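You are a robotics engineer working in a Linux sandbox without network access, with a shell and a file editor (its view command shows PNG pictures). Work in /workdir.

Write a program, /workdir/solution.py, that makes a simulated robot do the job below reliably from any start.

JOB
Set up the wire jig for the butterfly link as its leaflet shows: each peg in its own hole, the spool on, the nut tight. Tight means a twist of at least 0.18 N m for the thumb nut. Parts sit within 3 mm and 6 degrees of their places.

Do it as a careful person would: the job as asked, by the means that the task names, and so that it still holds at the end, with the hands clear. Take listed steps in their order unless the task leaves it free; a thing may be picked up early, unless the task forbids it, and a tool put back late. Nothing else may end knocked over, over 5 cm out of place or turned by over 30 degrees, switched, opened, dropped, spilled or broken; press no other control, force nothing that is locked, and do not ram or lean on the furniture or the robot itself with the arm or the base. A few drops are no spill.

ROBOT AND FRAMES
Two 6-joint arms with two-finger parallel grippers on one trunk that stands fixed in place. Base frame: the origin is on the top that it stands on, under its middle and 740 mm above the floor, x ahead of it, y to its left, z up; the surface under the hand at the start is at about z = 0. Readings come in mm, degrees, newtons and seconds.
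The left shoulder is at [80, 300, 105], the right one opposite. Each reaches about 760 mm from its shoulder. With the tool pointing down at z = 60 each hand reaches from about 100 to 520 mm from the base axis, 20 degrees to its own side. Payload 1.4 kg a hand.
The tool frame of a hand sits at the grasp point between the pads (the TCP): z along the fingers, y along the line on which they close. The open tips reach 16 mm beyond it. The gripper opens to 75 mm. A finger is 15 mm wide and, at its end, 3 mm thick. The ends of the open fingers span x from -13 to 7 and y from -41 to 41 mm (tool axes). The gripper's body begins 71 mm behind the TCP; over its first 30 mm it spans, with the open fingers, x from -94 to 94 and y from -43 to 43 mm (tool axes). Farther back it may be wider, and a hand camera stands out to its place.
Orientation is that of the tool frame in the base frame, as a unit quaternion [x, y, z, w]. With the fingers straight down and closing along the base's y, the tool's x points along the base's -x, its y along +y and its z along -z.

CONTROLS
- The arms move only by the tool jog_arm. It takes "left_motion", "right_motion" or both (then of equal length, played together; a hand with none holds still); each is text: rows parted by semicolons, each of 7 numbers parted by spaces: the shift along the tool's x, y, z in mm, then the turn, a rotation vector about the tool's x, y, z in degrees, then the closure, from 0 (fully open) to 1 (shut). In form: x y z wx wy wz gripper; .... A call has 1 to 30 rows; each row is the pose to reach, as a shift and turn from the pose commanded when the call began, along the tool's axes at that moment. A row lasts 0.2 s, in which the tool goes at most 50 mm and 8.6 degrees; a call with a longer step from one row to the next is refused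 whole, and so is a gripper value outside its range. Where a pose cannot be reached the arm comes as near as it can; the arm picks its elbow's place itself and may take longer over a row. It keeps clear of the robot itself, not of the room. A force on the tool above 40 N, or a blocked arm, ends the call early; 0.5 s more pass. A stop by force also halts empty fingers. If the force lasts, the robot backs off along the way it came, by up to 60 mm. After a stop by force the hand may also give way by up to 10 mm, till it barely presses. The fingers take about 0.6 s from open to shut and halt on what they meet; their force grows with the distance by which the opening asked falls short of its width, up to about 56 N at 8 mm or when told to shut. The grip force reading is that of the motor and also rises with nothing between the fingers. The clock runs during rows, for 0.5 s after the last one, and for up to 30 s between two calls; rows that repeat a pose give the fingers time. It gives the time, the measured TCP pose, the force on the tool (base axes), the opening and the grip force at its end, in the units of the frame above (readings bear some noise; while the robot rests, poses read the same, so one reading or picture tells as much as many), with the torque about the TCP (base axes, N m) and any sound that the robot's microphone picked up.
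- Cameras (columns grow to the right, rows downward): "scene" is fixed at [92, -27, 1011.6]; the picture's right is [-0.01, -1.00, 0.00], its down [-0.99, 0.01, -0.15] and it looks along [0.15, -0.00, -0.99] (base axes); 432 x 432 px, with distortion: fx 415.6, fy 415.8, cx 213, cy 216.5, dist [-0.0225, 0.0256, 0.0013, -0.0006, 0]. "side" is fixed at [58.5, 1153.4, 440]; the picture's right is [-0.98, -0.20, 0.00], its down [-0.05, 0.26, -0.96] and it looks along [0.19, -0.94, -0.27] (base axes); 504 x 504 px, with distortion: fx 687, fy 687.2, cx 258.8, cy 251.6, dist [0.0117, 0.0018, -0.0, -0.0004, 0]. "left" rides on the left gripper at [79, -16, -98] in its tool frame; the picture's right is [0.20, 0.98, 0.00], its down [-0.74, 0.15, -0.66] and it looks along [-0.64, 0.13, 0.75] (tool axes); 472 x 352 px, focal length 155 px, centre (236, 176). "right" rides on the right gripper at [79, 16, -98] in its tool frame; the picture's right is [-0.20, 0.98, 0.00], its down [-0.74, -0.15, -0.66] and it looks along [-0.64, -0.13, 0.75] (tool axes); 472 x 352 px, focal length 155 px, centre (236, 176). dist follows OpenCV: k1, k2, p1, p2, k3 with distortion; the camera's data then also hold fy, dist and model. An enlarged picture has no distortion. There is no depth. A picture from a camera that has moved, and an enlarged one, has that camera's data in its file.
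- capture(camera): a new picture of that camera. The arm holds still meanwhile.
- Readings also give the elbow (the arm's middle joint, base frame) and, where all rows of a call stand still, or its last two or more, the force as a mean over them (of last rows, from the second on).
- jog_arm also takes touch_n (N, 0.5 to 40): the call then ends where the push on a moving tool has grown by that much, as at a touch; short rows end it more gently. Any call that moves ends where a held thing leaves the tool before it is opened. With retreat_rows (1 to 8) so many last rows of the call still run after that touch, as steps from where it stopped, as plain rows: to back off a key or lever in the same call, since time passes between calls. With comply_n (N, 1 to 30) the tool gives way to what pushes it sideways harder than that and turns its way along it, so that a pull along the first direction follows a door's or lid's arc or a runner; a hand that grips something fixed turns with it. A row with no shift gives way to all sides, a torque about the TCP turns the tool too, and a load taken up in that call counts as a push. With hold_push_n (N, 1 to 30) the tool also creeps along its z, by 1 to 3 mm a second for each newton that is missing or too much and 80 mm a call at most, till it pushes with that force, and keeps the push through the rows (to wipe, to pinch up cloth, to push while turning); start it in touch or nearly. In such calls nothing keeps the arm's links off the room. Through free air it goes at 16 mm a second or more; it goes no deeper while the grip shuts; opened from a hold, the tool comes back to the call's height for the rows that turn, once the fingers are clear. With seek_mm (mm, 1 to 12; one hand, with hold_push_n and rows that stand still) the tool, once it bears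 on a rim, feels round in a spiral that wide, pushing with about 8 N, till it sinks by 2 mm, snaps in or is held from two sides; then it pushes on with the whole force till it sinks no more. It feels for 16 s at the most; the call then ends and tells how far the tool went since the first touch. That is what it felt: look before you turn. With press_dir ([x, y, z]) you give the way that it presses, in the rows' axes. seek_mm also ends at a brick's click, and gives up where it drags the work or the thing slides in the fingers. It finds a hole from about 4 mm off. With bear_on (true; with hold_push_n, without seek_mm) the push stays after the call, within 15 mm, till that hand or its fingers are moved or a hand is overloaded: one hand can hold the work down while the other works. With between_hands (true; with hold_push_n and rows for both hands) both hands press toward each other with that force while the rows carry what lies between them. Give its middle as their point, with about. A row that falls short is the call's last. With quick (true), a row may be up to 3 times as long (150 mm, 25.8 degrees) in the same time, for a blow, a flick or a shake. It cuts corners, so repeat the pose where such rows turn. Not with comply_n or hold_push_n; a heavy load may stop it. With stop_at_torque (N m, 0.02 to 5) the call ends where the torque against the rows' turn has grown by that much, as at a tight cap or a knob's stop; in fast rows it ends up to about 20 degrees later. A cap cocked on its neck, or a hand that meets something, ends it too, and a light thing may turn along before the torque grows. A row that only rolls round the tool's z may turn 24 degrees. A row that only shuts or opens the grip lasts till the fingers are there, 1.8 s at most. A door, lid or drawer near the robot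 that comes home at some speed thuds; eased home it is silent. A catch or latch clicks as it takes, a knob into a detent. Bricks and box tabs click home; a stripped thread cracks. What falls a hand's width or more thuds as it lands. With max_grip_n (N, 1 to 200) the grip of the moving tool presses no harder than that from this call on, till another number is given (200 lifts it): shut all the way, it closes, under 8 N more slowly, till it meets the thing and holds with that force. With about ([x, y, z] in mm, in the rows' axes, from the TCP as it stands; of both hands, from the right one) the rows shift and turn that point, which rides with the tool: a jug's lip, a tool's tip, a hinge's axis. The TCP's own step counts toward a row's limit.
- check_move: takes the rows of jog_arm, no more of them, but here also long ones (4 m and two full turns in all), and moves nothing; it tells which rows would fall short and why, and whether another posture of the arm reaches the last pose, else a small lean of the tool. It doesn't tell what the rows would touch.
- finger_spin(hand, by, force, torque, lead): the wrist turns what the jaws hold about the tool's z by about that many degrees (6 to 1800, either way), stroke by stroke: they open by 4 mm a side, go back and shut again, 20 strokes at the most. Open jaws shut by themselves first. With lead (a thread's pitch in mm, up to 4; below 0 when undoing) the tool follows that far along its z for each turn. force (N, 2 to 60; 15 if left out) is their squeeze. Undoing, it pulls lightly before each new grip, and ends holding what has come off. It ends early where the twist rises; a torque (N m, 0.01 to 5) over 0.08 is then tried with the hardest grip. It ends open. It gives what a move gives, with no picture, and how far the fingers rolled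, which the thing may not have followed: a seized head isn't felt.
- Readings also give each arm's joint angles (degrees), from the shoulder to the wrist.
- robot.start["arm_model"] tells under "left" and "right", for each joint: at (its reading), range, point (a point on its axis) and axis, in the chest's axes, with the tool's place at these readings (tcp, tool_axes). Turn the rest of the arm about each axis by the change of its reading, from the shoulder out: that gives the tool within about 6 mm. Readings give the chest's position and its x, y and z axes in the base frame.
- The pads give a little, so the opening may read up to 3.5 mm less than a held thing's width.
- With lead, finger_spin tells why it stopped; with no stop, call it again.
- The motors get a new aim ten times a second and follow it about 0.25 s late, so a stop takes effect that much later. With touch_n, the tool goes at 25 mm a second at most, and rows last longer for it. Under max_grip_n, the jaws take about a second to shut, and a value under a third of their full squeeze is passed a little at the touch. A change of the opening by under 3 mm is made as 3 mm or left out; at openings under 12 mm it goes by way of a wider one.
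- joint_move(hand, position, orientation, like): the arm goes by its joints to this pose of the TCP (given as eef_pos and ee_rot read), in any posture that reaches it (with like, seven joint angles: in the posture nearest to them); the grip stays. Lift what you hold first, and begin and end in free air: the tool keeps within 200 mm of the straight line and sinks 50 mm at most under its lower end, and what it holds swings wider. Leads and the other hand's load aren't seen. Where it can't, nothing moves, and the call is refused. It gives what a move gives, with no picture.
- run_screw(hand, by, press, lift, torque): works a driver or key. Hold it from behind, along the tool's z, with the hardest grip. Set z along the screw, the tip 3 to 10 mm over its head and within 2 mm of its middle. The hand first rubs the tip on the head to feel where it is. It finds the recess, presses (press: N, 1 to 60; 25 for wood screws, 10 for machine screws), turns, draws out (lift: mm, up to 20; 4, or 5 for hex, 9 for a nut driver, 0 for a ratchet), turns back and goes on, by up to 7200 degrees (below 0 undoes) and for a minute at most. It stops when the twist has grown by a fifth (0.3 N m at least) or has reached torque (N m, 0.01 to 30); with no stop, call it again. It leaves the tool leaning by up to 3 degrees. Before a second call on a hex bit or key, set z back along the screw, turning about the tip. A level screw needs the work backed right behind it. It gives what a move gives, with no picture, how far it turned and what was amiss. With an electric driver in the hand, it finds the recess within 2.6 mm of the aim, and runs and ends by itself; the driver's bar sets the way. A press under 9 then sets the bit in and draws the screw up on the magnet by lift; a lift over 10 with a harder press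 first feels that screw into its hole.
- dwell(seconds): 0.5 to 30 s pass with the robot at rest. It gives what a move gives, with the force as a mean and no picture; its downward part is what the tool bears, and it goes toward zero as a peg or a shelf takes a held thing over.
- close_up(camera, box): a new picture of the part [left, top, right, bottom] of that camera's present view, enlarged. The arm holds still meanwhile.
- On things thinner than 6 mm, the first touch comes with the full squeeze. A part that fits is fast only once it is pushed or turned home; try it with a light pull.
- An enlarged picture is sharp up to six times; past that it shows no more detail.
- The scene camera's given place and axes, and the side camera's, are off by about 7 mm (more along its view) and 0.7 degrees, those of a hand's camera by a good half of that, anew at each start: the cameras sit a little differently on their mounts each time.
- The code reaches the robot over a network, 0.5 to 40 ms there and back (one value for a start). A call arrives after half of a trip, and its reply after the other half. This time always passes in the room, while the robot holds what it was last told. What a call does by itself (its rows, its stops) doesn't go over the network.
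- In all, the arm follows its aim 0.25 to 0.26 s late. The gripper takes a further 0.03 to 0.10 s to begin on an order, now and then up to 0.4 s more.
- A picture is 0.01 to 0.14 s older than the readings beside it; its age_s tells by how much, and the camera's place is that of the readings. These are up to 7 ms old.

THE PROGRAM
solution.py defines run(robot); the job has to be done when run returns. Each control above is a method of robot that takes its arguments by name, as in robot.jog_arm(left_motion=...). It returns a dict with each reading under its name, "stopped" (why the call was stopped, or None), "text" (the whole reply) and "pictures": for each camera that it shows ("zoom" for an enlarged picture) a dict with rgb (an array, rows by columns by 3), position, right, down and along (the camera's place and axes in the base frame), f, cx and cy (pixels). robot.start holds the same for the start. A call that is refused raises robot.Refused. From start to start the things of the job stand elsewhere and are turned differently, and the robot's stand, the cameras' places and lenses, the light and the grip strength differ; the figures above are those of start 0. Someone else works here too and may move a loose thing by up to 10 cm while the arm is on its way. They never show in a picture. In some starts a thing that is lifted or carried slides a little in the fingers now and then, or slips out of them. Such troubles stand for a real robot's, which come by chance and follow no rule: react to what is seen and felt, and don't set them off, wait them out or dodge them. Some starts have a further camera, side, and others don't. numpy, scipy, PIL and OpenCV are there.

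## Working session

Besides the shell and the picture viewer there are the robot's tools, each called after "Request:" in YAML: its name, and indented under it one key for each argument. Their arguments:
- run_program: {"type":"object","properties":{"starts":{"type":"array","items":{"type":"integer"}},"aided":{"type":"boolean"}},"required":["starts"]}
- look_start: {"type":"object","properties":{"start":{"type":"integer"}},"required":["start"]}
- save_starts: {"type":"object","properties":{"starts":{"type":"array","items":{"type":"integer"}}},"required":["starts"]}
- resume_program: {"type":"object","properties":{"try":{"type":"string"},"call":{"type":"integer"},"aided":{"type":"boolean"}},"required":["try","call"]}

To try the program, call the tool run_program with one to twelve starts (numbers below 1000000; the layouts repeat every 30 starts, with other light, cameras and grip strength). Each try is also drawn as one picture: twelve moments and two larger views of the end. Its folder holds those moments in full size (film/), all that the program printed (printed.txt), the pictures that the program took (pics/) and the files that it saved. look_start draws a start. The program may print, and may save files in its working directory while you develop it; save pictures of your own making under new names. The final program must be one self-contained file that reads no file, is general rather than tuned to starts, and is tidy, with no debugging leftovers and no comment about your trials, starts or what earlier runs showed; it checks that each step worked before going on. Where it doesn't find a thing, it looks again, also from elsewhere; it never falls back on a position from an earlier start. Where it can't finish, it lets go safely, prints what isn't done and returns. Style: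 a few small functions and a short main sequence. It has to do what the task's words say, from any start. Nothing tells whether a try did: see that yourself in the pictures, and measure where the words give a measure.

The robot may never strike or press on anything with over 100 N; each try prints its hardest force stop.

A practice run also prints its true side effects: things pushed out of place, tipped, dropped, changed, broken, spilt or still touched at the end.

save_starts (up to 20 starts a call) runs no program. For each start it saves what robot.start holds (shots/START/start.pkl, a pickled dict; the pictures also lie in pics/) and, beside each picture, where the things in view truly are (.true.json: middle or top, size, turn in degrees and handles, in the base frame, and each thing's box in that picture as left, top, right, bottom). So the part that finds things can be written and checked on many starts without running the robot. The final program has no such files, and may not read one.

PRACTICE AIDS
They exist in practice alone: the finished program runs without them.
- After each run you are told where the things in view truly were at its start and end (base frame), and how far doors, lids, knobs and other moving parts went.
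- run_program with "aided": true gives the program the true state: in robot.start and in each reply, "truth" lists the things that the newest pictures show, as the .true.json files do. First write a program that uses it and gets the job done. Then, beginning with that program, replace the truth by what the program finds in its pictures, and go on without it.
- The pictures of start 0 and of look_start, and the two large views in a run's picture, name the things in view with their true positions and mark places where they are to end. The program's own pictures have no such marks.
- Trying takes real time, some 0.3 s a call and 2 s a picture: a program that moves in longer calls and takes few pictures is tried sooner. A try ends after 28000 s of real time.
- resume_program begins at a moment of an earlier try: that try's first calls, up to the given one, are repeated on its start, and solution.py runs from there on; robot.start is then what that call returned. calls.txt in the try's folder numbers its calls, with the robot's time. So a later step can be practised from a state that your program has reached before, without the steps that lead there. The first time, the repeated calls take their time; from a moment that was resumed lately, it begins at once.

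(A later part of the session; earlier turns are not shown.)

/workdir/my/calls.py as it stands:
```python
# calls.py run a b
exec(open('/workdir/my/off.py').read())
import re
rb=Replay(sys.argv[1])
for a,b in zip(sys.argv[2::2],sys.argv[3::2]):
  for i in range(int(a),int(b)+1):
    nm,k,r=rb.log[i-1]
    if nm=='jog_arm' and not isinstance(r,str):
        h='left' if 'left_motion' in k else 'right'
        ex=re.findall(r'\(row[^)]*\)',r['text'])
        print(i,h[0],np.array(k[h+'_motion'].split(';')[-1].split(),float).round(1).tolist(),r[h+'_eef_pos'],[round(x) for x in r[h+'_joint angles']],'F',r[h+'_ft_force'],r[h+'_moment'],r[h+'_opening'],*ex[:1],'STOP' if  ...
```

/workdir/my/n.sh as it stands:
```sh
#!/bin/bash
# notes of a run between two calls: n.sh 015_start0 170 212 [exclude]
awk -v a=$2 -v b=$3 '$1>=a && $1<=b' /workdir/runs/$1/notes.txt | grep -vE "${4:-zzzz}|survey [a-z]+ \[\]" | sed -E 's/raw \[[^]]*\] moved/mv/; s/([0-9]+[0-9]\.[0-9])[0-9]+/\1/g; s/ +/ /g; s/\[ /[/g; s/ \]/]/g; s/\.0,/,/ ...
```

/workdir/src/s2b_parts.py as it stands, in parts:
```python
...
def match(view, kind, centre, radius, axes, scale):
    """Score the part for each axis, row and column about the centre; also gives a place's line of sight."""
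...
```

Request:
run_program:
  starts: [34,46,47,64,76,77,69]

```text
start 34: the program ran to its end; ended at 2083 s after 965 calls; force stops 0; side effects: none; picture: runs/025_start34/film.png
truly, at the start (base frame, mm): small blue peg middle [248.0, -244.0, 15.0], turned 172.0 degrees; small blue peg middle [256.0, -166.0, 25.0], turned 123.0 degrees; small blue peg middle [366.0, -14.0, 25.0], turned 24.0 degrees; small blue peg middle [126.0, -71.0, 15.0], turned -1.0 degrees; medium red peg middle [404.0, -44.0, 25.0], turned 51.0 degrees; medium red peg middle [509.0, -86.0, 25.0], turned 17.0 degrees; large yellow peg middle [293.0, -282.0, 15.0], turned 107.0 degrees; large yellow peg middle [260.0, 148.0, 25.0], turned -121.0 degrees; copper wire spool middle [228.0, 221.0, 25.0], turned -16.0 degrees; brake collar middle [140.0, 244.0, 13.0], turned 153.0 degrees; thumb nut middle [65.0, 112.0, 17.0], turned -27.0 degrees; short brown ring cone middle [309.0, 451.0, 28.0], turned -50.0 degrees; wire jig leaflet middle [486.0, 171.0, 133.0], turned -50.0 degrees; tall brown ring cone middle [303.0, 505.0, 40.0], turned -50.0 degrees; teal t-shirt middle [612.0, -412.0, 36.0], its own corners (two of the hem, then the upper outer ends) [[666.0, -470.0, 5.0], [614.0, -419.0, 5.0], [656.0, -311.0, 5.0], [588.0, -503.0, 5.0]], the middle of its top edge [576.0, -333.0, 9.0], 20% lying open; white basket middle [621.0, -408.0, 43.0], turned 40.0 degrees
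truly, at the end (base frame, mm): small blue peg middle [244.0, -45.0, 32.0], turned -141.0 degrees; small blue peg middle [196.0, -16.0, 32.0], turned 146.0 degrees; small blue peg middle [265.0, -98.0, 32.0], turned 25.0 degrees; small blue peg middle [272.0, -22.0, 32.0], turned -26.0 degrees; medium red peg middle [205.0, -54.0, 32.0], turned 156.0 degrees; medium red peg middle [228.0, -82.0, 32.0], turned -58.0 degrees; large yellow peg middle [281.0, -61.0, 32.0], turned 165.0 degrees; large yellow peg middle [235.0, -6.0, 32.0], turned -136.0 degrees; copper wire spool middle [176.0, 35.0, 43.0], turned 59.0 degrees; brake collar middle [125.0, 259.0, 5.0], turned 146.0 degrees; thumb nut middle [63.0, 109.0, 17.0], turned -27.0 degrees; short brown ring cone middle [309.0, 451.0, 28.0], turned -50.0 degrees; tall brown ring cone middle [303.0, 505.0, 40.0], turned -50.0 degrees; wire jig leaflet middle [488.0, 172.0, 133.0], turned -51.0 degrees
collar: the collar is not where it was
collar: the right hand did not get there
collar: no way to take the collar
collar: the left hand did not get there
collar: the left hand did not get there
collar: no way to take the collar
collar: no way to take the collar
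collar: no way to take the collar
collar: no way to take the collar
collar: no way to take the collar
collar: no way to take the collar
collar: no way to take the collar
collar: no way to take the collar
collar: no way to take the collar
collar: no way to take the collar
Stopped: the collar could not be fitted.
Not fitted: collar, nut

start 46: the program ran to its end; ended at 1323 s after 907 calls; force stops 0; side effects: none; picture: runs/025_start46/film.png
truly, at the start (base frame, mm): small blue peg middle [331.0, -311.0, 7.0], turned -166.0 degrees; small blue peg middle [231.0, -254.0, 17.0], turned -75.0 degrees; small blue peg middle [452.0, -169.0, 25.0], turned -6.0 degrees; small blue peg middle [156.0, -90.0, 15.0], turned 20.0 degrees; medium red peg middle [452.0, -112.0, 25.0], turned -128.0 degrees; medium red peg middle [459.0, -226.0, 25.0], turned 153.0 degrees; large yellow peg middle [308.0, -335.0, 15.0], turned -86.0 degrees; large yellow peg middle [441.0, 3.0, 25.0], turned -73.0 degrees; copper wire spool middle [332.0, 128.0, 25.0], turned 35.0 degrees; brake collar middle [138.0, 84.0, 15.0], turned -144.0 degrees; thumb nut middle [129.0, 231.0, 12.0], turned 9.0 degrees; short brown ring cone middle [534.0, 377.0, 28.0], turned -77.0 degrees; tall brown ring cone middle [553.0, 427.0, 40.0], turned -77.0 degrees; short beige ring cone middle [509.0, 484.0, 28.0], turned -77.0 degrees; teal t-shirt middle [423.0, -531.0, 36.0], its own corners (two of the hem, then the upper outer ends) [[445.0, -607.0, 5.0], [421.0, -538.0, 5.0], [507.0, -460.0, 5.0], [361.0, -602.0, 5.0]], the middle of its top edge [426.0, -444.0, 9.0], 20% lying open; white basket middle [432.0, -532.0, 43.0], turned 13.0 degrees
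truly, at the end (base frame, mm): small blue peg middle [253.0, -96.0, 32.0], turned -15.0 degrees; small blue peg middle [229.0, 10.0, 32.0], turned 103.0 degrees; small blue peg middle [294.0, -30.0, 32.0], turned 115.0 degrees; small blue peg middle [259.0, -39.0, 32.0], turned 20.0 degrees; medium red peg middle [228.0, -64.0, 32.0], turned -114.0 degrees; medium red peg middle [219.0, -29.0, 32.0], turned -24.0 degrees; large yellow peg middle [284.0, -70.0, 32.0], turned 41.0 degrees; large yellow peg middle [268.0, 1.0, 32.0], turned -88.0 degrees; copper wire spool middle [235.0, 63.0, 43.0], turned 74.0 degrees; brake collar middle [235.0, 63.0, 62.0], turned -38.0 degrees; thumb nut middle [235.0, 64.0, 74.0], turned -92.0 degrees; teal t-shirt middle [423.0, -531.0, 36.0], its own corners (two of the hem, then the upper outer ends) [[445.0, -607.0, 5.0], [421.0, -538.0, 5.0], [507.0, -460.0, 5.0], [361.0, -602.0, 5.0]], the middle of its top edge [426.0, -444.0, 9.0], 20% lying open; white basket middle [432.0, -532.0, 43.0], turned 13.0 degrees; short beige ring cone middle [509.0, 484.0, 28.0], turned -77.0 degrees; short brown ring cone middle [534.0, 377.0, 28.0], turned -77.0 degrees; tall beige ring cone middle [527.0, 534.0, 40.0], turned -77.0 degrees
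yellow: the yellow is not where it was
yellow: the left hand did not get there

start 47: the program ran to its end; ended at 1071 s after 731 calls; force stops 0; side effects: none; picture: runs/025_start47/film.png
truly, at the start (base frame, mm): small blue peg middle [211.0, -136.0, 25.0], turned 83.0 degrees; small blue peg middle [280.0, -112.0, 18.0], turned -114.0 degrees; small blue peg middle [423.0, 49.0, 25.0], turned -6.0 degrees; small blue peg middle [193.0, -64.0, 25.0], turned 152.0 degrees; medium red peg middle [329.0, -139.0, 29.0], turned -79.0 degrees; medium red peg middle [459.0, -229.0, 15.0], turned -158.0 degrees; large yellow peg middle [247.0, -283.0, 15.0], turned 24.0 degrees; large yellow peg middle [378.0, -5.0, 25.0], turned 90.0 degrees; copper wire spool middle [438.0, -90.0, 25.0], turned -38.0 degrees; brake collar middle [374.0, 280.0, 15.0], turned 81.0 degrees; thumb nut middle [177.0, 183.0, 17.0], turned 44.0 degrees; short brown ring cone middle [565.0, 385.0, 28.0], turned -79.0 degrees; teal t-shirt middle [422.0, -518.0, 36.0], its own corners (two of the hem, then the upper outer ends) [[442.0, -595.0, 5.0], [420.0, -526.0, 5.0], [508.0, -450.0, 5.0], [357.0, -587.0, 5.0]], the middle of its top edge [428.0, -431.0, 9.0], 20% lying open; tall brown ring cone middle [585.0, 435.0, 40.0], turned -79.0 degrees; white basket middle [431.0, -519.0, 43.0], turned 11.0 degrees; short beige ring cone middle [543.0, 493.0, 28.0], turned -79.0 degrees
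truly, at the end (base frame, mm): small blue peg middle [310.0, -13.0, 32.0], turned 85.0 degrees; small blue peg middle [267.0, -76.0, 32.0], turned 131.0 degrees; small blue peg middle [246.0, 29.0, 32.0], turned 84.0 degrees; small blue peg middle [274.0, -20.0, 32.0], turned 146.0 degrees; medium red peg middle [243.0, -44.0, 32.0], turned -153.0 degrees; medium red peg middle [236.0, -9.0, 32.0], turned -129.0 degrees; large yellow peg middle [299.0, -52.0, 32.0], turned 65.0 degrees; large yellow peg middle [285.0, 19.0, 32.0], turned -32.0 degrees; copper wire spool middle [254.0, 83.0, 43.0], turned -23.0 degrees; brake collar middle [254.0, 82.0, 62.0], turned 142.0 degrees; thumb nut middle [254.0, 83.0, 74.0], turned 70.0 degrees; teal t-shirt middle [422.0, -518.0, 36.0], its own corners (two of the hem, then the upper outer ends) [[442.0, -595.0, 5.0], [420.0, -526.0, 5.0], [508.0, -450.0, 5.0], [357.0, -587.0, 5.0]], the middle of its top edge [428.0, -431.0, 9.0], 20% lying open; white basket middle [431.0, -519.0, 43.0], turned 11.0 degrees; short beige ring cone middle [543.0, 493.0, 28.0], turned -79.0 degrees

start 64: the program ran to its end; ended at 1183 s after 778 calls; force stops 0; side effects: none; picture: runs/025_start64/film.png
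truly, at the start (base frame, mm): small blue peg middle [248.0, -244.0, 15.0], turned 172.0 degrees; small blue peg middle [256.0, -166.0, 25.0], turned 123.0 degrees; small blue peg middle [366.0, -14.0, 25.0], turned 24.0 degrees; small blue peg middle [126.0, -71.0, 15.0], turned -1.0 degrees; medium red peg middle [404.0, -44.0, 25.0], turned 51.0 degrees; medium red peg middle [509.0, -86.0, 25.0], turned 17.0 degrees; large yellow peg middle [293.0, -282.0, 15.0], turned 107.0 degrees; large yellow peg middle [260.0, 148.0, 25.0], turned -121.0 degrees; copper wire spool middle [228.0, 221.0, 25.0], turned -16.0 degrees; brake collar middle [140.0, 244.0, 13.0], turned 153.0 degrees; thumb nut middle [65.0, 112.0, 17.0], turned -27.0 degrees; short brown ring cone middle [309.0, 451.0, 28.0], turned -50.0 degrees; wire jig leaflet middle [485.0, 171.0, 133.0], turned -50.0 degrees; tall brown ring cone middle [303.0, 505.0, 40.0], turned -50.0 degrees; teal t-shirt middle [612.0, -412.0, 36.0], its own corners (two of the hem, then the upper outer ends) [[666.0, -470.0, 5.0], [614.0, -419.0, 5.0], [656.0, -311.0, 5.0], [588.0, -503.0, 5.0]], the middle of its top edge [576.0, -333.0, 9.0], 20% lying open; white basket middle [621.0, -408.0, 43.0], turned 40.0 degrees
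truly, at the end (base frame, mm): small blue peg middle [246.0, -44.0, 32.0], turned -144.0 degrees; small blue peg middle [274.0, -21.0, 32.0], turned 153.0 degrees; small blue peg middle [267.0, -97.0, 32.0], turned 26.0 degrees; small blue peg middle [198.0, -14.0, 32.0], turned -14.0 degrees; medium red peg middle [207.0, -53.0, 32.0], turned 141.0 degrees; medium red peg middle [230.0, -81.0, 32.0], turned -59.0 degrees; large yellow peg middle [283.0, -61.0, 32.0], turned 122.0 degrees; large yellow peg middle [237.0, -5.0, 32.0], turned -136.0 degrees; copper wire spool middle [179.0, 36.0, 43.0], turned 45.0 degrees; brake collar middle [180.0, 37.0, 62.0], turned 120.0 degrees; thumb nut middle [179.0, 37.0, 74.0], turned 46.0 degrees; short beige ring cone middle [238.0, 535.0, 28.0], turned -50.0 degrees; short brown ring cone middle [309.0, 451.0, 28.0], turned -50.0 degrees; tall brown ring cone middle [303.0, 505.0, 40.0], turned -50.0 degrees; wire jig leaflet middle [485.0, 171.0, 133.0], turned -50.0 degrees
collar: the collar is not where it was
collar: stopped in row 3 (left hand): the held thing left the tool; the commanded pose is now the measured one
collar: stopped in row 1 (left hand): the held thing left the tool; the commanded pose is now the measured one

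start 76: the program ran to its end; ended at 1127 s after 780 calls; force stops 0; side effects: none; picture: runs/025_start76/film.png
truly, at the start (base frame, mm): small blue peg middle [331.0, -311.0, 7.0], turned -166.0 degrees; small blue peg middle [231.0, -254.0, 17.0], turned -75.0 degrees; small blue peg middle [452.0, -169.0, 25.0], turned -6.0 degrees; small blue peg middle [156.0, -90.0, 15.0], turned 20.0 degrees; medium red peg middle [452.0, -112.0, 25.0], turned -128.0 degrees; medium red peg middle [459.0, -226.0, 25.0], turned 153.0 degrees; large yellow peg middle [308.0, -335.0, 15.0], turned -86.0 degrees; large yellow peg middle [441.0, 3.0, 25.0], turned -73.0 degrees; copper wire spool middle [332.0, 128.0, 25.0], turned 35.0 degrees; brake collar middle [138.0, 84.0, 15.0], turned -144.0 degrees; thumb nut middle [129.0, 231.0, 12.0], turned 9.0 degrees; short brown ring cone middle [534.0, 377.0, 28.0], turned -77.0 degrees; short beige ring cone middle [509.0, 484.0, 28.0], turned -77.0 degrees; teal t-shirt middle [423.0, -531.0, 36.0], its own corners (two of the hem, then the upper outer ends) [[445.0, -607.0, 5.0], [421.0, -538.0, 5.0], [507.0, -460.0, 5.0], [361.0, -602.0, 5.0]], the middle of its top edge [426.0, -444.0, 9.0], 20% lying open; white basket middle [432.0, -532.0, 43.0], turned 13.0 degrees; tall beige ring cone middle [527.0, 534.0, 40.0], turned -77.0 degrees
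truly, at the end (base frame, mm): small blue peg middle [253.0, -95.0, 32.0], turned -30.0 degrees; small blue peg middle [229.0, 10.0, 32.0], turned 112.0 degrees; small blue peg middle [294.0, -31.0, 32.0], turned 115.0 degrees; small blue peg middle [259.0, -39.0, 32.0], turned 21.0 degrees; medium red peg middle [228.0, -65.0, 32.0], turned -98.0 degrees; medium red peg middle [220.0, -29.0, 32.0], turned -21.0 degrees; large yellow peg middle [268.0, 0.0, 32.0], turned -26.0 degrees; large yellow peg middle [284.0, -69.0, 32.0], turned -88.0 degrees; copper wire spool middle [235.0, 63.0, 43.0], turned 82.0 degrees; brake collar middle [235.0, 63.0, 62.0], turned -54.0 degrees; thumb nut middle [234.0, 64.0, 74.0], turned 27.0 degrees; teal t-shirt middle [423.0, -531.0, 36.0], its own corners (two of the hem, then the upper outer ends) [[445.0, -607.0, 5.0], [421.0, -538.0, 5.0], [507.0, -460.0, 5.0], [361.0, -602.0, 5.0]], the middle of its top edge [426.0, -444.0, 9.0], 20% lying open; white basket middle [432.0, -532.0, 43.0], turned 13.0 degrees; short beige ring cone middle [509.0, 484.0, 28.0], turned -77.0 degrees; short brown ring cone middle [534.0, 377.0, 28.0], turned -77.0 degrees; tall beige ring cone middle [527.0, 534.0, 40.0], turned -77.0 degrees

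start 77: the program ran to its end; ended at 2204 s after 1173 calls; force stops 0; side effects: none; picture: runs/025_start77/film.png
truly, at the start (base frame, mm): small blue peg middle [211.0, -136.0, 25.0], turned 83.0 degrees; small blue peg middle [280.0, -112.0, 18.0], turned -114.0 degrees; small blue peg middle [423.0, 49.0, 25.0], turned -6.0 degrees; small blue peg middle [193.0, -64.0, 25.0], turned 152.0 degrees; medium red peg middle [329.0, -139.0, 29.0], turned -79.0 degrees; medium red peg middle [459.0, -229.0, 15.0], turned -158.0 degrees; large yellow peg middle [247.0, -283.0, 15.0], turned 24.0 degrees; large yellow peg middle [378.0, -5.0, 25.0], turned 90.0 degrees; copper wire spool middle [438.0, -90.0, 25.0], turned -38.0 degrees; brake collar middle [374.0, 280.0, 15.0], turned 81.0 degrees; thumb nut middle [177.0, 183.0, 17.0], turned 44.0 degrees; short brown ring cone middle [565.0, 385.0, 28.0], turned -79.0 degrees; teal t-shirt middle [422.0, -518.0, 36.0], its own corners (two of the hem, then the upper outer ends) [[442.0, -595.0, 5.0], [420.0, -526.0, 5.0], [508.0, -450.0, 5.0], [357.0, -587.0, 5.0]], the middle of its top edge [428.0, -431.0, 9.0], 20% lying open; tall brown ring cone middle [585.0, 435.0, 40.0], turned -79.0 degrees; white basket middle [431.0, -519.0, 43.0], turned 11.0 degrees; short beige ring cone middle [543.0, 493.0, 28.0], turned -79.0 degrees
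truly, at the end (base frame, mm): small blue peg middle [310.0, -13.0, 32.0], turned 154.0 degrees; small blue peg middle [18.0, 74.0, 7.0], turned -160.0 degrees; small blue peg middle [246.0, 29.0, 32.0], turned -124.0 degrees; small blue peg middle [274.0, -21.0, 32.0], turned 152.0 degrees; medium red peg middle [329.0, -139.0, 29.0], turned -79.0 degrees; medium red peg middle [459.0, -229.0, 15.0], turned -158.0 degrees; large yellow peg middle [247.0, -283.0, 15.0], turned 24.0 degrees; large yellow peg middle [378.0, -5.0, 25.0], turned 90.0 degrees; copper wire spool middle [438.0, -91.0, 25.0], turned -38.0 degrees; brake collar middle [374.0, 280.0, 15.0], turned 81.0 degrees; thumb nut middle [177.0, 183.0, 17.0], turned 44.0 degrees; teal t-shirt middle [422.0, -518.0, 36.0], its own corners (two of the hem, then the upper outer ends) [[442.0, -595.0, 5.0], [420.0, -526.0, 5.0], [508.0, -450.0, 5.0], [357.0, -587.0, 5.0]], the middle of its top edge [428.0, -431.0, 9.0], 20% lying open; white basket middle [431.0, -519.0, 43.0], turned 11.0 degrees; short beige ring cone middle [543.0, 493.0, 28.0], turned -79.0 degrees
blue: the left hand did not get there
blue: the blue sits badly in the fingers
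blue: stopped in row 9 (left hand): the held thing left the tool; the commanded pose is now the measured one
blue: the left hand did not get there
blue: it is not clear how the blue lies
blue: the left hand did not get there
blue: the left hand did not get there
blue: no blue is to be seen
blue: the left hand did not get there
blue: it is not clear how the blue lies
blue: the left hand did not get there
blue: the left hand did not get there
blue: no blue is to be seen
blue: the left hand did not get there
blue: the left hand did not get there
Stopped: the blue could not be fitted.
Not fitted: blue, yellow, yellow, red, red, spool, collar, nut

start 69: the program ran to its end; ended at 1163 s after 831 calls; force stops 0; side effects: none; picture: runs/025_start69/film.png
truly, at the start (base frame, mm): small blue peg middle [174.0, 115.0, 15.0], turned 89.0 degrees; small blue peg middle [182.0, -33.0, 15.0], turned -98.0 degrees; small blue peg middle [425.0, 69.0, 25.0], turned -22.0 degrees; small blue peg middle [151.0, 8.0, 15.0], turned -168.0 degrees; medium red peg middle [404.0, 130.0, 25.0], turned 120.0 degrees; medium red peg middle [429.0, -88.0, 20.0], turned -92.0 degrees; large yellow peg middle [190.0, -121.0, 15.0], turned 130.0 degrees; large yellow peg middle [376.0, 228.0, 25.0], turned 179.0 degrees; copper wire spool middle [420.0, 306.0, 25.0], turned -44.0 degrees; brake collar middle [190.0, 270.0, 11.0], turned 92.0 degrees; thumb nut middle [230.0, 401.0, 11.0], turned 39.0 degrees; teal t-shirt middle [342.0, -408.0, 36.0], its own corners (two of the hem, then the upper outer ends) [[347.0, -487.0, 5.0], [338.0, -415.0, 5.0], [440.0, -357.0, 5.0], [266.0, -464.0, 5.0]], the middle of its top edge [364.0, -324.0, 9.0], 20% lying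 open; white basket middle [351.0, -411.0, 43.0], turned 1.0 degrees; wire jig middle [288.0, 141.0, 46.0], turned -89.0 degrees; green project board middle [338.0, 134.0, 13.0], turned -89.0 degrees; wire jig leaflet middle [605.0, 149.0, 133.0], turned -88.0 degrees
truly, at the end (base frame, mm): small blue peg middle [325.0, 109.0, 32.0], turned 114.0 degrees; small blue peg middle [271.0, 163.0, 32.0], turned -55.0 degrees; small blue peg middle [272.0, 55.0, 32.0], turned -136.0 degrees; small blue peg middle [289.0, 109.0, 32.0], turned -139.0 degrees; medium red peg middle [253.0, 126.0, 32.0], turned 16.0 degrees; medium red peg middle [253.0, 91.0, 32.0], turned 141.0 degrees; large yellow peg middle [307.0, 73.0, 32.0], turned -109.0 degrees; large yellow peg middle [307.0, 145.0, 32.0], turned 165.0 degrees; copper wire spool middle [288.0, 213.0, 43.0], turned -45.0 degrees; brake collar middle [288.0, 214.0, 62.0], turned 25.0 degrees; thumb nut middle [288.0, 214.0, 74.0], turned -32.0 degrees; teal t-shirt middle [342.0, -408.0, 36.0], its own corners (two of the hem, then the upper outer ends) [[347.0, -487.0, 5.0], [338.0, -415.0, 5.0], [440.0, -357.0, 5.0], [266.0, -464.0, 5.0]], the middle of its top edge [364.0, -324.0, 9.0], 20% lying open; white basket middle [351.0, -411.0, 43.0], turned 1.0 degrees; wire jig middle [289.0, 141.0, 46.0], turned -90.0 degrees; green project board middle [339.0, 134.0, 13.0], turned -89.0 degrees
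collar: the collar is not where it was
```

```bash
cd /workdir; X="down|  stroke| jig [0-9]|gap |still|jig moved|SEATED|TWISTS|survey nut"; for s in 34 64; do a=$(grep -m1 "plan collar" runs/025_start$s/notes.txt | cut -d' ' -f1); my/n.sh 025_start$s $a 2000 "$X" | cut -c1-160 | head -$((s==34?14:30)); echo; done
```

```text
464 plan collar [-255.8 103.0 13.5] 45 right cost 30.6 6.41 hold [0.5 2.29 24.7] [-0 0.98 -0.21] open 18.3 [67.4 45.9 60.7 51.4 63.6 42.3]
469 sight collar [-261.2 106.2 13.] raw 17.7 moved [-5.4 3.27 -0.5] tilt 41.8 turned 7.99 score 1.24
469 plan collar [-261.2 106.2 13.] 42 right cost 32.1 9.14 hold [0.5 -0 27.] [-0 1 -0.] open 17.0 [62.4 49.5 63.1 43.9 45.4 31.2]
472 sight collar [-265.3 102.3 13.] raw 13.7 moved [-4.1 -3.96 0.] tilt 43.3 turned 1.46 score 0.85
472 plan collar [-265.3 102.3 13.] 43 right cost 31.0 8.08 hold [0.5 0 27.] [-0 1 -0.] open 17.0 [63.5 49.1 62.7 44.7 47.1 31.9]
475 sight collar [-264.4 103.9 13.] raw 17.1 moved [0.89 1.61 -0.] tilt 44.0 turned 1.01 score 0.82
475 TROUBLE the collar is not where it was
493 survey collar [([-256,103,14.0],45,1.02),([22,6,43.0],90,0.58),([75,-12,43.0],90,0.45)]
498 plan collar [-255.8 103.0 13.5] 45 right cost 33.6 9.41 hold [0.5 2.29 24.7] [-0 0.98 -0.21] open 18.3 [67.5 45.9 60.8 51.3 63.6 42.4]
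504 sight collar [-261.8 106.0 13.] raw 17.4 moved [-5.92 2.98 -0.5] tilt 41.8 turned 7.83 score 1.22
504 plan collar [-261.8 106.0 13.] 42 right cost 35.1 12.1 hold [0.5 0 27.] [-0 1 0.] open 17.0 [62.5 49.1 63.8 43.2 45.5 31.7]
507 sight collar [-262.3 103.7 13.5] raw 7.35 moved [-0.59 -2.28 0.5] tilt 47.6 turned 5.91 score 0.90
511 sight collar [-262.7 103.1 13.2] raw 21.9 moved [-0.32 -0.61 -0.21] tilt 43.1 turned 4.65 score 0.92
522 sight collar [-259.0 106.9 14.1] raw 13.9 moved [3.68 3.87 0.82] tilt 57.5 turned 14.4 score 0.98

472 plan collar [-255.4 102.3 13.5] 45 right cost 30.6 6.41 hold [0.5 2.29 24.7] [-0 0.98 -0.21] open 18.3 [67.4 46.2 60.4 51.6 63.4 42.3]
477 sight collar [-262.3 105.1 13.] raw 17.5 moved [-6.91 2.82 -0.5] tilt 41.7 turned 7.89 score 1.08
477 plan collar [-262.3 105.1 13.] 42 right cost 32.2 9.25 hold [0.5 0 27.] [0 1 -0.] open 17.0 [62.6 49.4 63.5 43.3 45.4 31.7]
480 sight collar [-263.8 102.1 13.5] raw 16.4 moved [-1.48 -2.97 0.5] tilt 45.4 turned 4.16 score 0.96
484 sight collar [-263.7 102.8 13.9] raw 14.7 moved [0.15 0.7 0.4] tilt 41.6 turned 4.52 score 1.00
492 sight collar [-262.5 101.2 11.4] raw 14.6 moved [1.14 -1.65 -2.48] tilt 49.9 turned 9.17 score 0.70
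492 TROUBLE the collar is not where it was
512 survey collar [([-260,103,11.0],30,1.1),([37,-13,44.0],75,0.47),([72,-34,44.0],75,0.38)]
517 plan collar [-260.4 103.1 11.] 30 left cost 46.6 13.6 hold [-2.39 0 14.6] [0.53 0.34 -0.77] open 40.0 [-0.32 -14.0 138.6 73.2 75.8 11.2]
523 sight collar [-267.1 101.1 10.5] raw 10.4 moved [-6.7 -2 -0.5] tilt 26.9 turned 3.18 score 1.71
523 plan collar [-267.1 101.1 10.5] 27 left cost 46.2 13.2 hold [-4.16 0 15.5] [0.78 0.27 -0.57] open 40.0 [22.1 1.86 131.0 76.9 83.1 5.59]
527 sight collar [-269.9 102.8 10.5] raw 11.1 moved [-2.75 1.72 -0.] tilt 25.6 turned 1.61 score 1.56
530 sight collar [-270.2 103.2 10.5] raw 11.7 moved [-0.34 0.4 0.07] tilt 26.0 turned 0.46 score 1.56
541 sight collar [-268.5 102.8 10.4] raw 10.4 moved [1.74 -0.35 -0.11] tilt 26.9 turned 0.96 score 1.61
542 TOUCH [2.28 -0.07 -1.92] [0.98 5.19 10.5] -0.20
544 closing [-1.32 -0.5 1.78] [0.78 0.28 -0.56]
546 held [-4.92 0.44 17.6] mv [0.56 0.44 0.24] axis [0.79 0.28 -0.55] turned 1.25 score 1.48 open 29.0
547 lay [-65 110 21.] [-0.25 -0.43 0.87] 2.53
557 TROUBLE stopped in row 3 (left hand): the held thing left the tool; the commanded pose is now the measured one
558 lay [-65 110 21.] [0.25 -0.43 0.87] 2.96
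559 TROUBLE stopped in row 1 (left hand): the held thing left the tool; the commanded pose is now the measured one
577 survey collar [([-74,107,14.0],0,1.56),([37,-13,44.0],75,0.48),([72,-34,44.0],75,0.38)]
582 plan collar [-73.8 106.8 14.5] 0 left cost 8.28 2.63 hold [0.5 0 16.] [-0 0 -1.] open 43.0 [45.7 11.7 103.9 62.4 88.7 -5.37]
588 sight collar [-77.4 108.3 14.5] raw 13.1 moved [-3.6 1.54 0.] tilt 0.09 turned 0.09 score 2.26
593 sight collar [-78.2 108.2 13.9] raw 14.9 moved [-0.81 -0.1 -0.51] tilt 0.15 turned 0.06 score 2.30
603 sight collar [-78.4 107.9 13.8] raw 14.4 moved [-0.2 -0.31 -0.2] tilt 0.16 turned 0.02 score 2.27
603 closing [-0.25 -0.66 -0.11] [0.01 -0 -1.]
605 held [-0.09 0.19 15.5] mv [-0.34 0.19 -0.37] axis [0 -0.01 -1.] turned 0.62 score 1.70 open 28.5
608 held [0.03 0.19 15.5] mv [0.13 -0 -0.02] axis [-0 -0.02 -1.] turned 0.47 score 1.23 open 28.5
630 held [0.19 0.13 15.0] mv [0.16 -0.06 -0.49] axis [-0.01 -0.02 -1.] turned 0.59 score 0.99 open 28.4
```

```bash
cd /workdir && cat > my/shots.py <<'E'
# shots.py run a b [run a b ...] -> my/a.png : the fitted outlines noted between two calls
import sys,re,cv2,numpy as np
ims=[]
for run,a,b in zip(sys.argv[1::3],sys.argv[2::3],sys.argv[3::3]):
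    L=[int(l.split()[0]) for l in open(f'/workdir/runs/{run}/notes.txt') if re.match(r'\d+ (sight|held|SEATED|nut) ',l)]
    for k,c in enumerate(L):
        if int(a)<=c<=int(b):
            im=cv2.imread(f'/workdir/runs/{run}/shots{k//48}.jpg');r,q=divmod(k%48,8);ims.append(im[200*r:200*r+200,200*q:200*q+200])
n=min(len(ims),6);ims+=[ims[0]*0]*(-len(ims)%n)
cv2.imwrite('/workdir/my/a.png',np.vstack([np.hstack(ims[i:i+n]) for i in range(0,len(ims),n)]))
E
python3 my/shots.py 025_start34 465 530 025_start64 473 495 025_start76 570 620; my/n.sh 025_start34 522 560 "down| jig [0-9]|still" | head -5; python3 my/calls.py 025_start34 508 530 | cut -c1-190; X="down|  stroke| jig [0-9]|gap |still|jig moved|SEATED|TWISTS|survey nut"; for s in 46 76; do a=$(grep -m1 "plan nut" runs/025_start$s/notes.txt | cut -d' ' -f1); my/n.sh 025_start$s $a 2000 "$X" | cut -c1-160 | head -13; echo; done
```

```text
522 sight collar [-259.0 106.9 14.1] raw 13.9 moved [3.68 3.87 0.82] tilt 57.5 turned 14.4 score 0.98
528 TROUBLE the right hand did not get there
533 jig moved [0 0.07 0 0 0 -0.02]
545 survey nut [([-202,-39,20.0],0,1.51),([-278,100,11.0],15,0.46),([128,-96,17.0],90,-0.01)]
548 survey collar [([-277,101,4.0],0,1.48),([22,6,43.0],90,0.57),([75,-12,43.0],90,0.45)]
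508 r [0.0, 0.0, 0.0, 0.0, 0.0, 0.0, 0.8] [175.3, 209.6, 59.8] [62, 49, 0, 65, 43, 46, 33] F [0.6, 1.2, 0.3] [-0.04, -0.03, -0.02] 16.8 
509 r [-1.1, 2.6, 30.6, 5.9, 0.3, 0.3, 0.8] [159.9, 231.5, 46.1] [66, 54, 0, 55, 47, 51, 34] F [-1.6, -3.5, 0.3] [0.02, 0.01, 0.0] 16.8 
510 r [1.3, -4.3, 1.8, 1.2, 0.4, 1.6, 0.8] [160.0, 229.4, 42.4] [66, 55, 0, 54, 49, 52, 34] F [-2.3, -3.5, -0.7] [0.03, 0.0, -0.01] 16.8 
512 r [3.2, -1.7, -3.8, -4.4, -0.5, -1.1, 0.8] [160.3, 221.8, 38.1] [65, 52, 0, 63, 42, 49, 35] F [1.6, 1.5, 0.8] [-0.02, -0.05, -0.02] 16.8 
513 r [-1.4, 5.8, -2.5, -1.2, -0.3, -1.2, 0.8] [160.6, 223.9, 43.2] [65, 52, 0, 62, 41, 48, 34] F [-0.7, -1.0, -0.1] [-0.02, 0.02, -0.03] 16.8 
514 r [0.1, 0.6, -0.0, 0.0, 0.0, 0.0, 0.8] [160.6, 223.9, 43.2] [65, 52, 0, 62, 41, 48, 34] F [-0.6, -1.2, -0.2] [-0.05, -0.03, -0.03] 16.8 
515 r [0.1, 0.6, -0.0, 0.0, 0.0, 0.0, 0.8] [159.9, 224.2, 43.3] [65, 52, 0, 62, 41, 48, 35] F [0.0, 0.8, -0.2] [-0.06, -0.03, 0.0] 16.8 
516 r [-0.5, 0.7, 16.0, -0.3, 0.0, -0.5, 0.8] [151.6, 234.7, 38.2] [66, 53, 0, 62, 39, 48, 36] F [-0.7, -3.2, -0.1] [-0.02, 0.03, 0.05] 16.8 
517 r [0.1, -3.2, 1.8, 0.0, 0.0, 0.0, 0.8] [151.4, 234.8, 36.8] [66, 53, 0, 63, 38, 48, 36] F [0.6, 0.8, 1.5] [-0.04, -0.01, 0.0] 16.6 
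518 r [0.0, -2.6, 1.1, 0.0, 0.0, 0.0, 0.8] [152.2, 235.1, 36.0] [66, 53, 0, 63, 38, 48, 36] F [0.2, -0.5, 2.6] [-0.08, -0.02, -0.01] 16.6 
519 r [0.5, -2.1, 0.8, 0.0, 0.0, 0.0, 0.8] [150.5, 235.6, 36.3] [66, 53, 0, 64, 36, 46, 36] F [2.8, 1.0, 4.8] [-0.04, -0.02, 0.0] 16.6 
520 r [-0.2, -4.2, 0.2, 2.4, -0.0, 0.6, 0.8] [151.7, 236.1, 35.6] [66, 54, 0, 62, 38, 48, 36] F [-1.2, -2.3, 2.2] [-0.01, 0.07, 0.0] 16.6 
521 r [0.7, -2.4, 0.1, 0.0, 0.0, 0.0, 0.8] [151.8, 235.8, 35.2] [66, 54, 0, 62, 38, 48, 36] F [0.8, 0.9, 6.4] [-0.01, -0.02, 0.02] 16.4 
523 r [-2.6, 1.6, -2.0, 15.4, 0.5, -0.1, 0.8] [156.1, 242.9, 36.2] [69, 64, 0, 34, 63, 62, 33] F [-1.7, -2.1, 3.2] [0.0, -0.06, 0.03] 16.6 
524 r [5.3, -1.6, -3.1, 0.4, 1.3, 0.3, 0.8] [156.0, 239.7, 36.3] [69, 64, 0, 34, 64, 61, 33] F [2.6, 4.5, 5.7] [-0.02, 0.0, 0.03] 16.4 
525 r [2.1, 0.1, -1.1, 0.0, 0.0, 0.0, 0.8] [154.9, 237.3, 36.4] [69, 63, 0, 36, 63, 61, 33] F [1.6, 3.8, 6.5] [-0.01, -0.02, -0.02] 16.4 
526 r [0.6, 0.7, -0.6, 0.0, 0.0, 0.0, 0.8] [153.9, 236.1, 36.8] [69, 63, 0, 36, 64, 61, 33] F [-0.3, 0.9, 3.2] [0.02, -0.01, -0.01] 16.4 
527 r [-0.5, 0.8, -0.3, 0.0, 0.0, 0.0, 0.8] [153.8, 236.0, 36.8] [69, 63, 0, 36, 64, 61, 33] F [0.4, 0.7, 2.7] [0.06, -0.01, 0.0] 16.6 
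528 r [-0.6, 0.8, -0.3, 0.0, 0.0, 0.0, 0.8] [154.1, 231.1, 36.5] [69, 64, 0, 34, 66, 62, 33] F [-0.6, -2.6, 0.4] [0.03, 0.03, -0.02] 16.6 
529 r [0.0, 0.0, 0.0, 0.0, 0.0, 0.0, 0.7] [153.6, 232.0, 37.9] [70, 64, 0, 33, 66, 62, 33] F [-1.5, -1.4, 1.6] [0.03, 0.0, 0.01] 22.6 
530 r [0.2, 18.1, -30.0, 0.0, 0.0, 0.0, 0.7] [153.7, 229.0, 62.9] [70, 69, 0, 17, 78, 63, 33] F [-0.2, -1.2, 1.0] [0.02, -0.04, -0.04] 22.6 (row 4: the arm can't take that pose from this pos
711 plan nut [-262.0 -63.2 12.] 45 right cost 34.3 10.1 hold [0.5 2.13 25.2] [-0 0.98 -0.21] open 17.4 [74.6 28.7 89.7 28.4 80.8 71.8]
716 sight nut [-264.9 -66.5 21.8] raw 21.8 moved [-2.92 -3.29 9.85] tilt 49.0 turned 8.78 score 1.31
716 plan nut [-264.9 -66.5 21.8] 49 right cost 26.1 3.17 hold [0.5 0 23.5] [0 1 -0.] open 21.9 [67.2 39.2 77.4 36.1 55.0 53.6]
719 sight nut [-263.3 -68.2 21.0] raw 21.0 moved [1.6 -1.66 -0.78] tilt 49.8 turned 0.83 score 1.32
724 sight nut [-263.2 -68.9 20.7] raw 19.8 moved [0.09 -0.69 -0.29] tilt 50.0 turned 0.18 score 1.41
728 sight nut [-264.0 -70.3 20.7] raw 19.3 moved [-0.73 -1.49 -0.02] tilt 52.0 turned 2.38 score 1.48
734 closing [-2.23 2.57 1.24] [0.02 1 -0.02]
736 held [-2.03 0.17 24.6] mv [-0.3 0.17 -0.06] axis [0.01 1 -0.04] turned 1.54 score 0.72 open 9.20
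737 lay [55 110 22.] [-0.35 0.61 0.71] 3.25
750 laid [-1.44 3.67 -0.59]
752 plan nut [55 110 19.5] 0 left cost 2.52 0.94 hold [0.5 -0 12.] [-0 -0 -1.] open 39.4 [43.4 41.9 57.4 73.8 90.1 74.2]
757 sight nut [62.7 109.5 19.5] raw 21.0 moved [7.79 -0.49 0.] tilt 0.02 turned 0.02 score 2.01
760 sight nut [63.0 108.2 18.7] raw 19.3 moved [0.3 -1.23 -0.78] tilt 0.08 turned 0.07 score 1.95

559 plan nut [-262.4 -62.5 12.] 45 right cost 34.2 10.0 hold [0.5 2.13 25.2] [0 0.98 -0.21] open 17.4 [70.7 38.7 72.9 41.5 69.0 48.9]
564 sight nut [-264.8 -65.9 21.2] raw 21.2 moved [-2.34 -3.43 9.2] tilt 49.1 turned 8.67 score 1.05
564 plan nut [-264.8 -65.9 21.2] 49 right cost 26.2 3.21 hold [0.5 0 23.5] [0 1 -0.] open 21.9 [67.2 39.1 77.8 35.8 55.2 53.7]
567 sight nut [-263.8 -67 22.6] raw 22.6 moved [0.99 -1.05 1.45] tilt 49.4 turned 0.52 score 1.10
572 sight nut [-264.0 -69.7 21.9] raw 21.3 moved [-0.25 -2.74 -0.73] tilt 49.5 turned 0.47 score 1.24
577 sight nut [-264.1 -69.7 21.9] raw 20.5 moved [-0.03 0.03 0.03] tilt 48.0 turned 2.32 score 0.97
583 closing [-0.14 -1.08 -0.06] [0.01 1 0.02]
585 held [-1.13 0.37 23.2] mv [-1.49 0.37 -0.23] axis [-0.02 1 -0.01] turned 2.58 score 0.56 open 9.40
586 lay [55 110 22.] [-0.35 0.61 0.71] 3.42
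597 laid [-0.65 5.33 0.3]
599 plan nut [55 110 19.5] 0 left cost 2.53 0.95 hold [0.5 0 12.] [-0 -0 -1.] open 39.4 [54.6 41.0 58.9 73.8 90.0 -79.6]
604 sight nut [55.6 119.1 21.5] raw 24.1 moved [0.69 9.14 2.] tilt 42.1 turned 42.1 score 1.91
604 plan nut [55.6 119.1 21.5] 42 left cost 9.05 7.47 hold [1.82 -0 13.5] [-0 -0 -1.] open 39.4 [36.7 49.9 46.6 83.1 48.2 -82.1]
```

View /workdir/my/a.png

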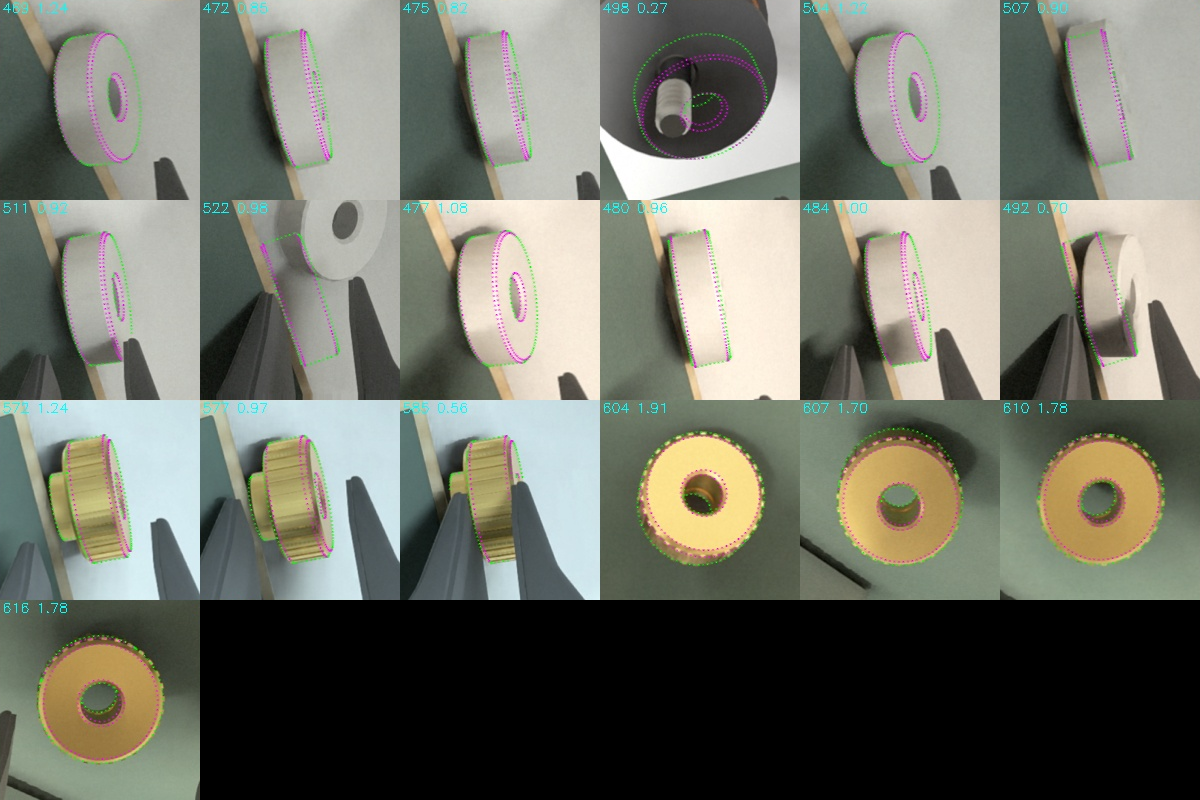

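```bash
cd /workdir && X="down|  stroke| jig [0-9]|gap |still|jig moved|SEATED|survey (nut|red|sp|ye|co)"; a=$(grep "SEATED blue" runs/025_start77/notes.txt | sed -n 3p | cut -d' ' -f1); my/n.sh 025_start77 $a 2000 "$X" | cut -c1-160 | head -44; grep -B8 -A3 TROUBLE runs/025_start46/notes.txt | cut -c1-160 | grep -v survey | head -24; grep -B5 TROUBLE runs/025_start69/notes.txt | cut -c1-160
```

```text
204 plan blue [118.1 -13.9 25.5] 45 left cost 13.1 9.88 hold [4.52 -0 13.9] [0.5 0 -0.87] open 26.8 [62.2 38.0 61.7 61.6 86.0 -5.52]
207 sight blue [120.5 -15.6 26.] raw 24.9 moved [2.44 -1.66 0.5] tilt 43.1 turned 2.33 score 1.16
214 sight blue [121 -15.4 26.4] raw 20.0 moved [0.44 0.16 0.43] tilt 45.3 turned 7.07 score 1.35
218 TOUCH [0.36 0.38 -4.76] [-1.55 -1.12 9.7] 1.10
219 TOUCH [0.41 0.19 -0.] [-2.29 -0.77 8.8] 1.10
220 TOUCH [0.3 0.7 0.68] [-1.82 -0.96 8.4] 1.10
222 sight blue [120.9 -17.4 25.2] raw 25.4 moved [-0.1 -1.96 -1.22] tilt 51.3 turned 7.68 score 0.90
223 TOUCH [1.73 -1.44 -5.78] [-1.63 -1.51 15.4] 1.10
224 TROUBLE the left hand did not get there
241 survey blue [([118,-14,26.0],45,0.93),([278,145,18.0],30,0.39),([160,28,45.0],0,0.25)]
262 plan blue [117.8 -14.1 25.5] 45 left cost 17.3 14.1 hold [4.52 0 13.9] [0.5 0 -0.87] open 26.8 [62.2 37.9 61.8 61.5 86.0 -5.51]
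267 sight blue [120.0 -14.7 26.] raw 29.0 moved [2.22 -0.53 0.5] tilt 43.3 turned 3.45 score 1.20
274 sight blue [120.7 -16.0 26.1] raw 24.4 moved [0.69 -1.31 0.12] tilt 43.8 turned 1.68 score 1.21
281 sight blue [120.9 -19.2 24.7] raw 20.3 moved [0.24 -3.22 -1.37] tilt 48.0 turned 5.17 score 1.00
287 closing [-1.39 -0.14 -0.38] [0.5 -0 -0.87]
289 held [-0.99 -0.56 14.2] mv [-4.12 -0.56 0.74] axis [0.53 0.02 -0.85] turned 2.43 score 0.35 open 12.5
289 TROUBLE the blue sits badly in the fingers
290 lay [-95 110 30.] [0 0 1.] 0.47
291 TROUBLE stopped in row 9 (left hand): the held thing left the tool; the commanded pose is now the measured one
305 survey blue [([-115,-234,8.0],105,0.89),([278,145,18.0],30,0.39),([158,31,45.0],0,0.23)]
325 plan blue [-114.9 -233.9 8.5] 105 left cost 20.0 10.7 hold [18.4 0 12.5] [1 -0 -0.] open 14.0 [62.8 -5.83 136.1 38.3 40.9 -10.8]
330 sight blue [-116.7 -237.9 7.] raw 7.08 moved [-1.82 -3.95 -1.5] tilt 90.0 turned 15.0 score 1.53
330 plan blue [-116.7 -237.9 7.] 90 left cost 39.6 21.2 hold [5.29 0 13.5] [0.77 0 -0.64] open 21.8 [104.7 -45.5 153.3 27.5 99.6 35.7]
333 sight blue [-102.9 -234.1 7.] raw 9.97 moved [13.8 3.71 0.] tilt 90.0 turned 0.75 score 1.49
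333 plan blue [-102.9 -234.1 7.] 90 left cost 45.7 27.3 hold [3.07 -0 15.0] [0.77 0 -0.64] open 21.8 [102.0 -42.6 152.7 24.9 98.3 34.2]
336 sight blue [-105.9 -233.6 7.] raw 9.31 moved [-2.99 0.56 0.] tilt 90.0 turned 0.28 score 1.51
340 sight blue [-105.9 -234.9 6.51] raw 8.05 moved [-0 -1.29 -0.49] tilt 90.1 turned 0.12 score 1.54
351 TROUBLE the left hand did not get there
367 survey blue [([-115,-234,8.0],105,0.89),([278,145,18.0],30,0.39),([160,28,45.0],0,0.24)]
386 plan blue [-114.9 -233.9 8.5] 105 left cost 20.1 10.7 hold [18.4 0 12.5] [1 -0 -0.] open 14.0 [62.8 -5.83 136.1 38.3 40.9 -10.7]
391 sight blue [-116.9 -237.8 7.] raw 7.08 moved [-1.99 -3.89 -1.5] tilt 90.0 turned 15.0 score 1.56
391 plan blue [-116.9 -237.8 7.] 90 left cost 41.8 8.85 hold [-4.38 -2.43 14.3] [-0.54 -0.7 -0.46] open 35.0 [138.4 -4.84 133.8 52.5 119.1 -61.9]
395 sight blue [-110.9 -235.5 14.6] raw 14.6 moved [5.98 2.34 7.63] tilt 90.0 turned 0.27 score 1.54
395 plan blue [-110.9 -235.5 14.6] 90 left cost 23.1 7.12 hold [0.5 -0 14.] [1 -0 -0.] open 21.8 [62.9 1.65 130.3 50.9 42.7 -10.0]
399 sight blue [-118.6 -239.3 7.] raw 7.94 moved [-7.72 -3.81 -7.63] tilt 89.9 turned 0.26 score 1.60
399 plan blue [-118.6 -239.3 7.] 90 left cost 40.0 7.07 hold [-3.88 -2.47 14.0] [-0.55 -0.7 -0.45] open 35.0 [138.7 -1.53 131.3 54.9 118.9 -61.5]
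403 sight blue [-108.1 -236.9 7.] raw 10.6 moved [10.5 2.34 0.] tilt 90.0 turned 0.24 score 1.40
403 TROUBLE it is not clear how the blue lies
420 survey blue [([-115,-234,8.0],105,0.89),([278,145,18.0],30,0.37)]
441 plan blue [-114.9 -233.9 8.5] 105 left cost 20.1 10.7 hold [18.4 0 12.5] [1 -0 -0.] open 14.0 [62.8 -5.83 136.1 38.3 40.9 -10.7]
446 sight blue [-116.7 -237.9 7.] raw 7.14 moved [-1.78 -4 -1.5] tilt 90.0 turned 15.0 score 1.53
446 plan blue [-116.7 -237.9 7.] 90 left cost 42.6 24.2 hold [5.29 0 13.5] [0.77 -0 -0.64] open 21.8 [104.8 -45.4 153.3 27.5 99.6 35.8]
449 sight blue [-101.8 -234.1 7.] raw 10.1 moved [14.9 3.82 0.] tilt 90.0 turned 0.88 score 1.58
449 plan blue [-101.8 -234.1 7.] 90 left cost 49.9 31.5 hold [3.08 0 15.0] [0.77 -0 -0.64] open 21.8 [102.0 -42.3 152.6 24.7 98.4 34.3]
287   down [-0.17 -0.43  6.04] lag 3.56 [ 0.77  1.87 11.6 ]
289 jig 21 [-0.36 -0.   -1.39  0.19  0.02 -0.02]
290 held [ 1.09  0.1  12.08] raw [ 1.06  0.11 12.11] moved [-0.    0.05 -0.03] axis [ 0. -0. -1.] turned 0.17 score 0.81 open 12.70
290 gap [-0.08  0.14 -0.14] [-0.98  1.06  8.4 ]
293 jig 25 [ 0.6  -0.28  1.9  -0.14  0.04  0.  ]
294 SEATED blue [0.28 0.14 0.02] 0.61 1.70
294 plan yellow [332.41 -19.86  20.  ] 0 right cost 0.93 0.07 hold [ 0.5 -0.  12. ] [-0. -0. -1.] open 38.74 [ -5.84   5.46 110.3   62.76  91.06  -7.09]
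299 sight yellow [357.59 -10.12  31.08] raw 31.08 moved [25.18  9.73 11.08] tilt 67.84 turned 67.84 score -0.18
299 TROUBLE the yellow is not where it was
301 jig moved [-0.02  0.08  0.    0.    0.   -0.  ]
302 still [1.81, 1.84, 1.82, 1.84]
--
370 gap [0.05 0.34 0.16] [-1.47 -1.39  6.  ]
373 jig 23 [ 0.92  0.96  1.14 -0.04  0.2  -0.12]
374 SEATED yellow [-0.12  0.28  0.15] 0.38 1.70
374 plan yellow [315.95 -60.43  13.  ] 90 left cost 15.71 6.26 hold [18.63  0.   16.7 ] [0.97 0.   0.26] open 14.00 [  77.6    49.75   57.99   33.09   89.96 -11
378 sight yellow [317.34 -61.95  20.42] raw 20.42 moved [ 1.4  -1.52  7.42] tilt 89.77 turned 5.19 score 1.61
378 plan yellow [317.34 -61.95  20.42] 90 left cost 13.12 3.65 hold [18.63  0.   16.7 ] [ 0.97 -0.    0.26] open 19.00 [  77.32   40.47   82.8     3.81   88.17 
381 sight yellow [316.41 -61.2   20.83] raw 20.83 moved [-0.93  0.75  0.42] tilt 89.83 turned 0.36 score 1.59
386 sight yellow [314.79 -63.45  21.13] raw 20.46 moved [-1.62 -2.25  0.29] tilt 89.82 turned 0.17 score 1.66
398 TROUBLE the left hand did not get there
404 jig moved [0.02 0.02 0.   0.   0.   0.01]
405 still [1.8, 1.84, 1.82, 1.84, 1.77]
585 sight collar [-135.71 -102.43   10.5 ] raw 4.11 moved [-5.09 -6.15 -0.5 ] tilt 26.09 turned 4.02 score 1.83
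585 plan collar [-135.71 -102.43   10.5 ] 26 left cost 27.74 3.34 hold [-3.84 -0.   13.82] [ 0.77 -0.   -0.64] open 43.00 [ -7.73  -0.64 128.31  73.51  78.48   
588 sight collar [-155.41 -102.86   15.5 ] raw 21.32 moved [-19.69  -0.43   5.  ] tilt 79.19 turned 105.27 score 1.20
588 plan collar [-155.41 -102.86   15.5 ] 79 left cost 26.23 2.43 hold [-0.16  0.   13.89] [-0.87 -0.   -0.5 ] open 43.00 [  0.25  -4.03 127.34  73.38  87.62   
591 sight collar [-137.64 -102.24   15.5 ] raw 11.16 moved [17.77  0.61  0.  ] tilt 76.58 turned 3.04 score 0.75
591 TROUBLE the collar is not where it was
```

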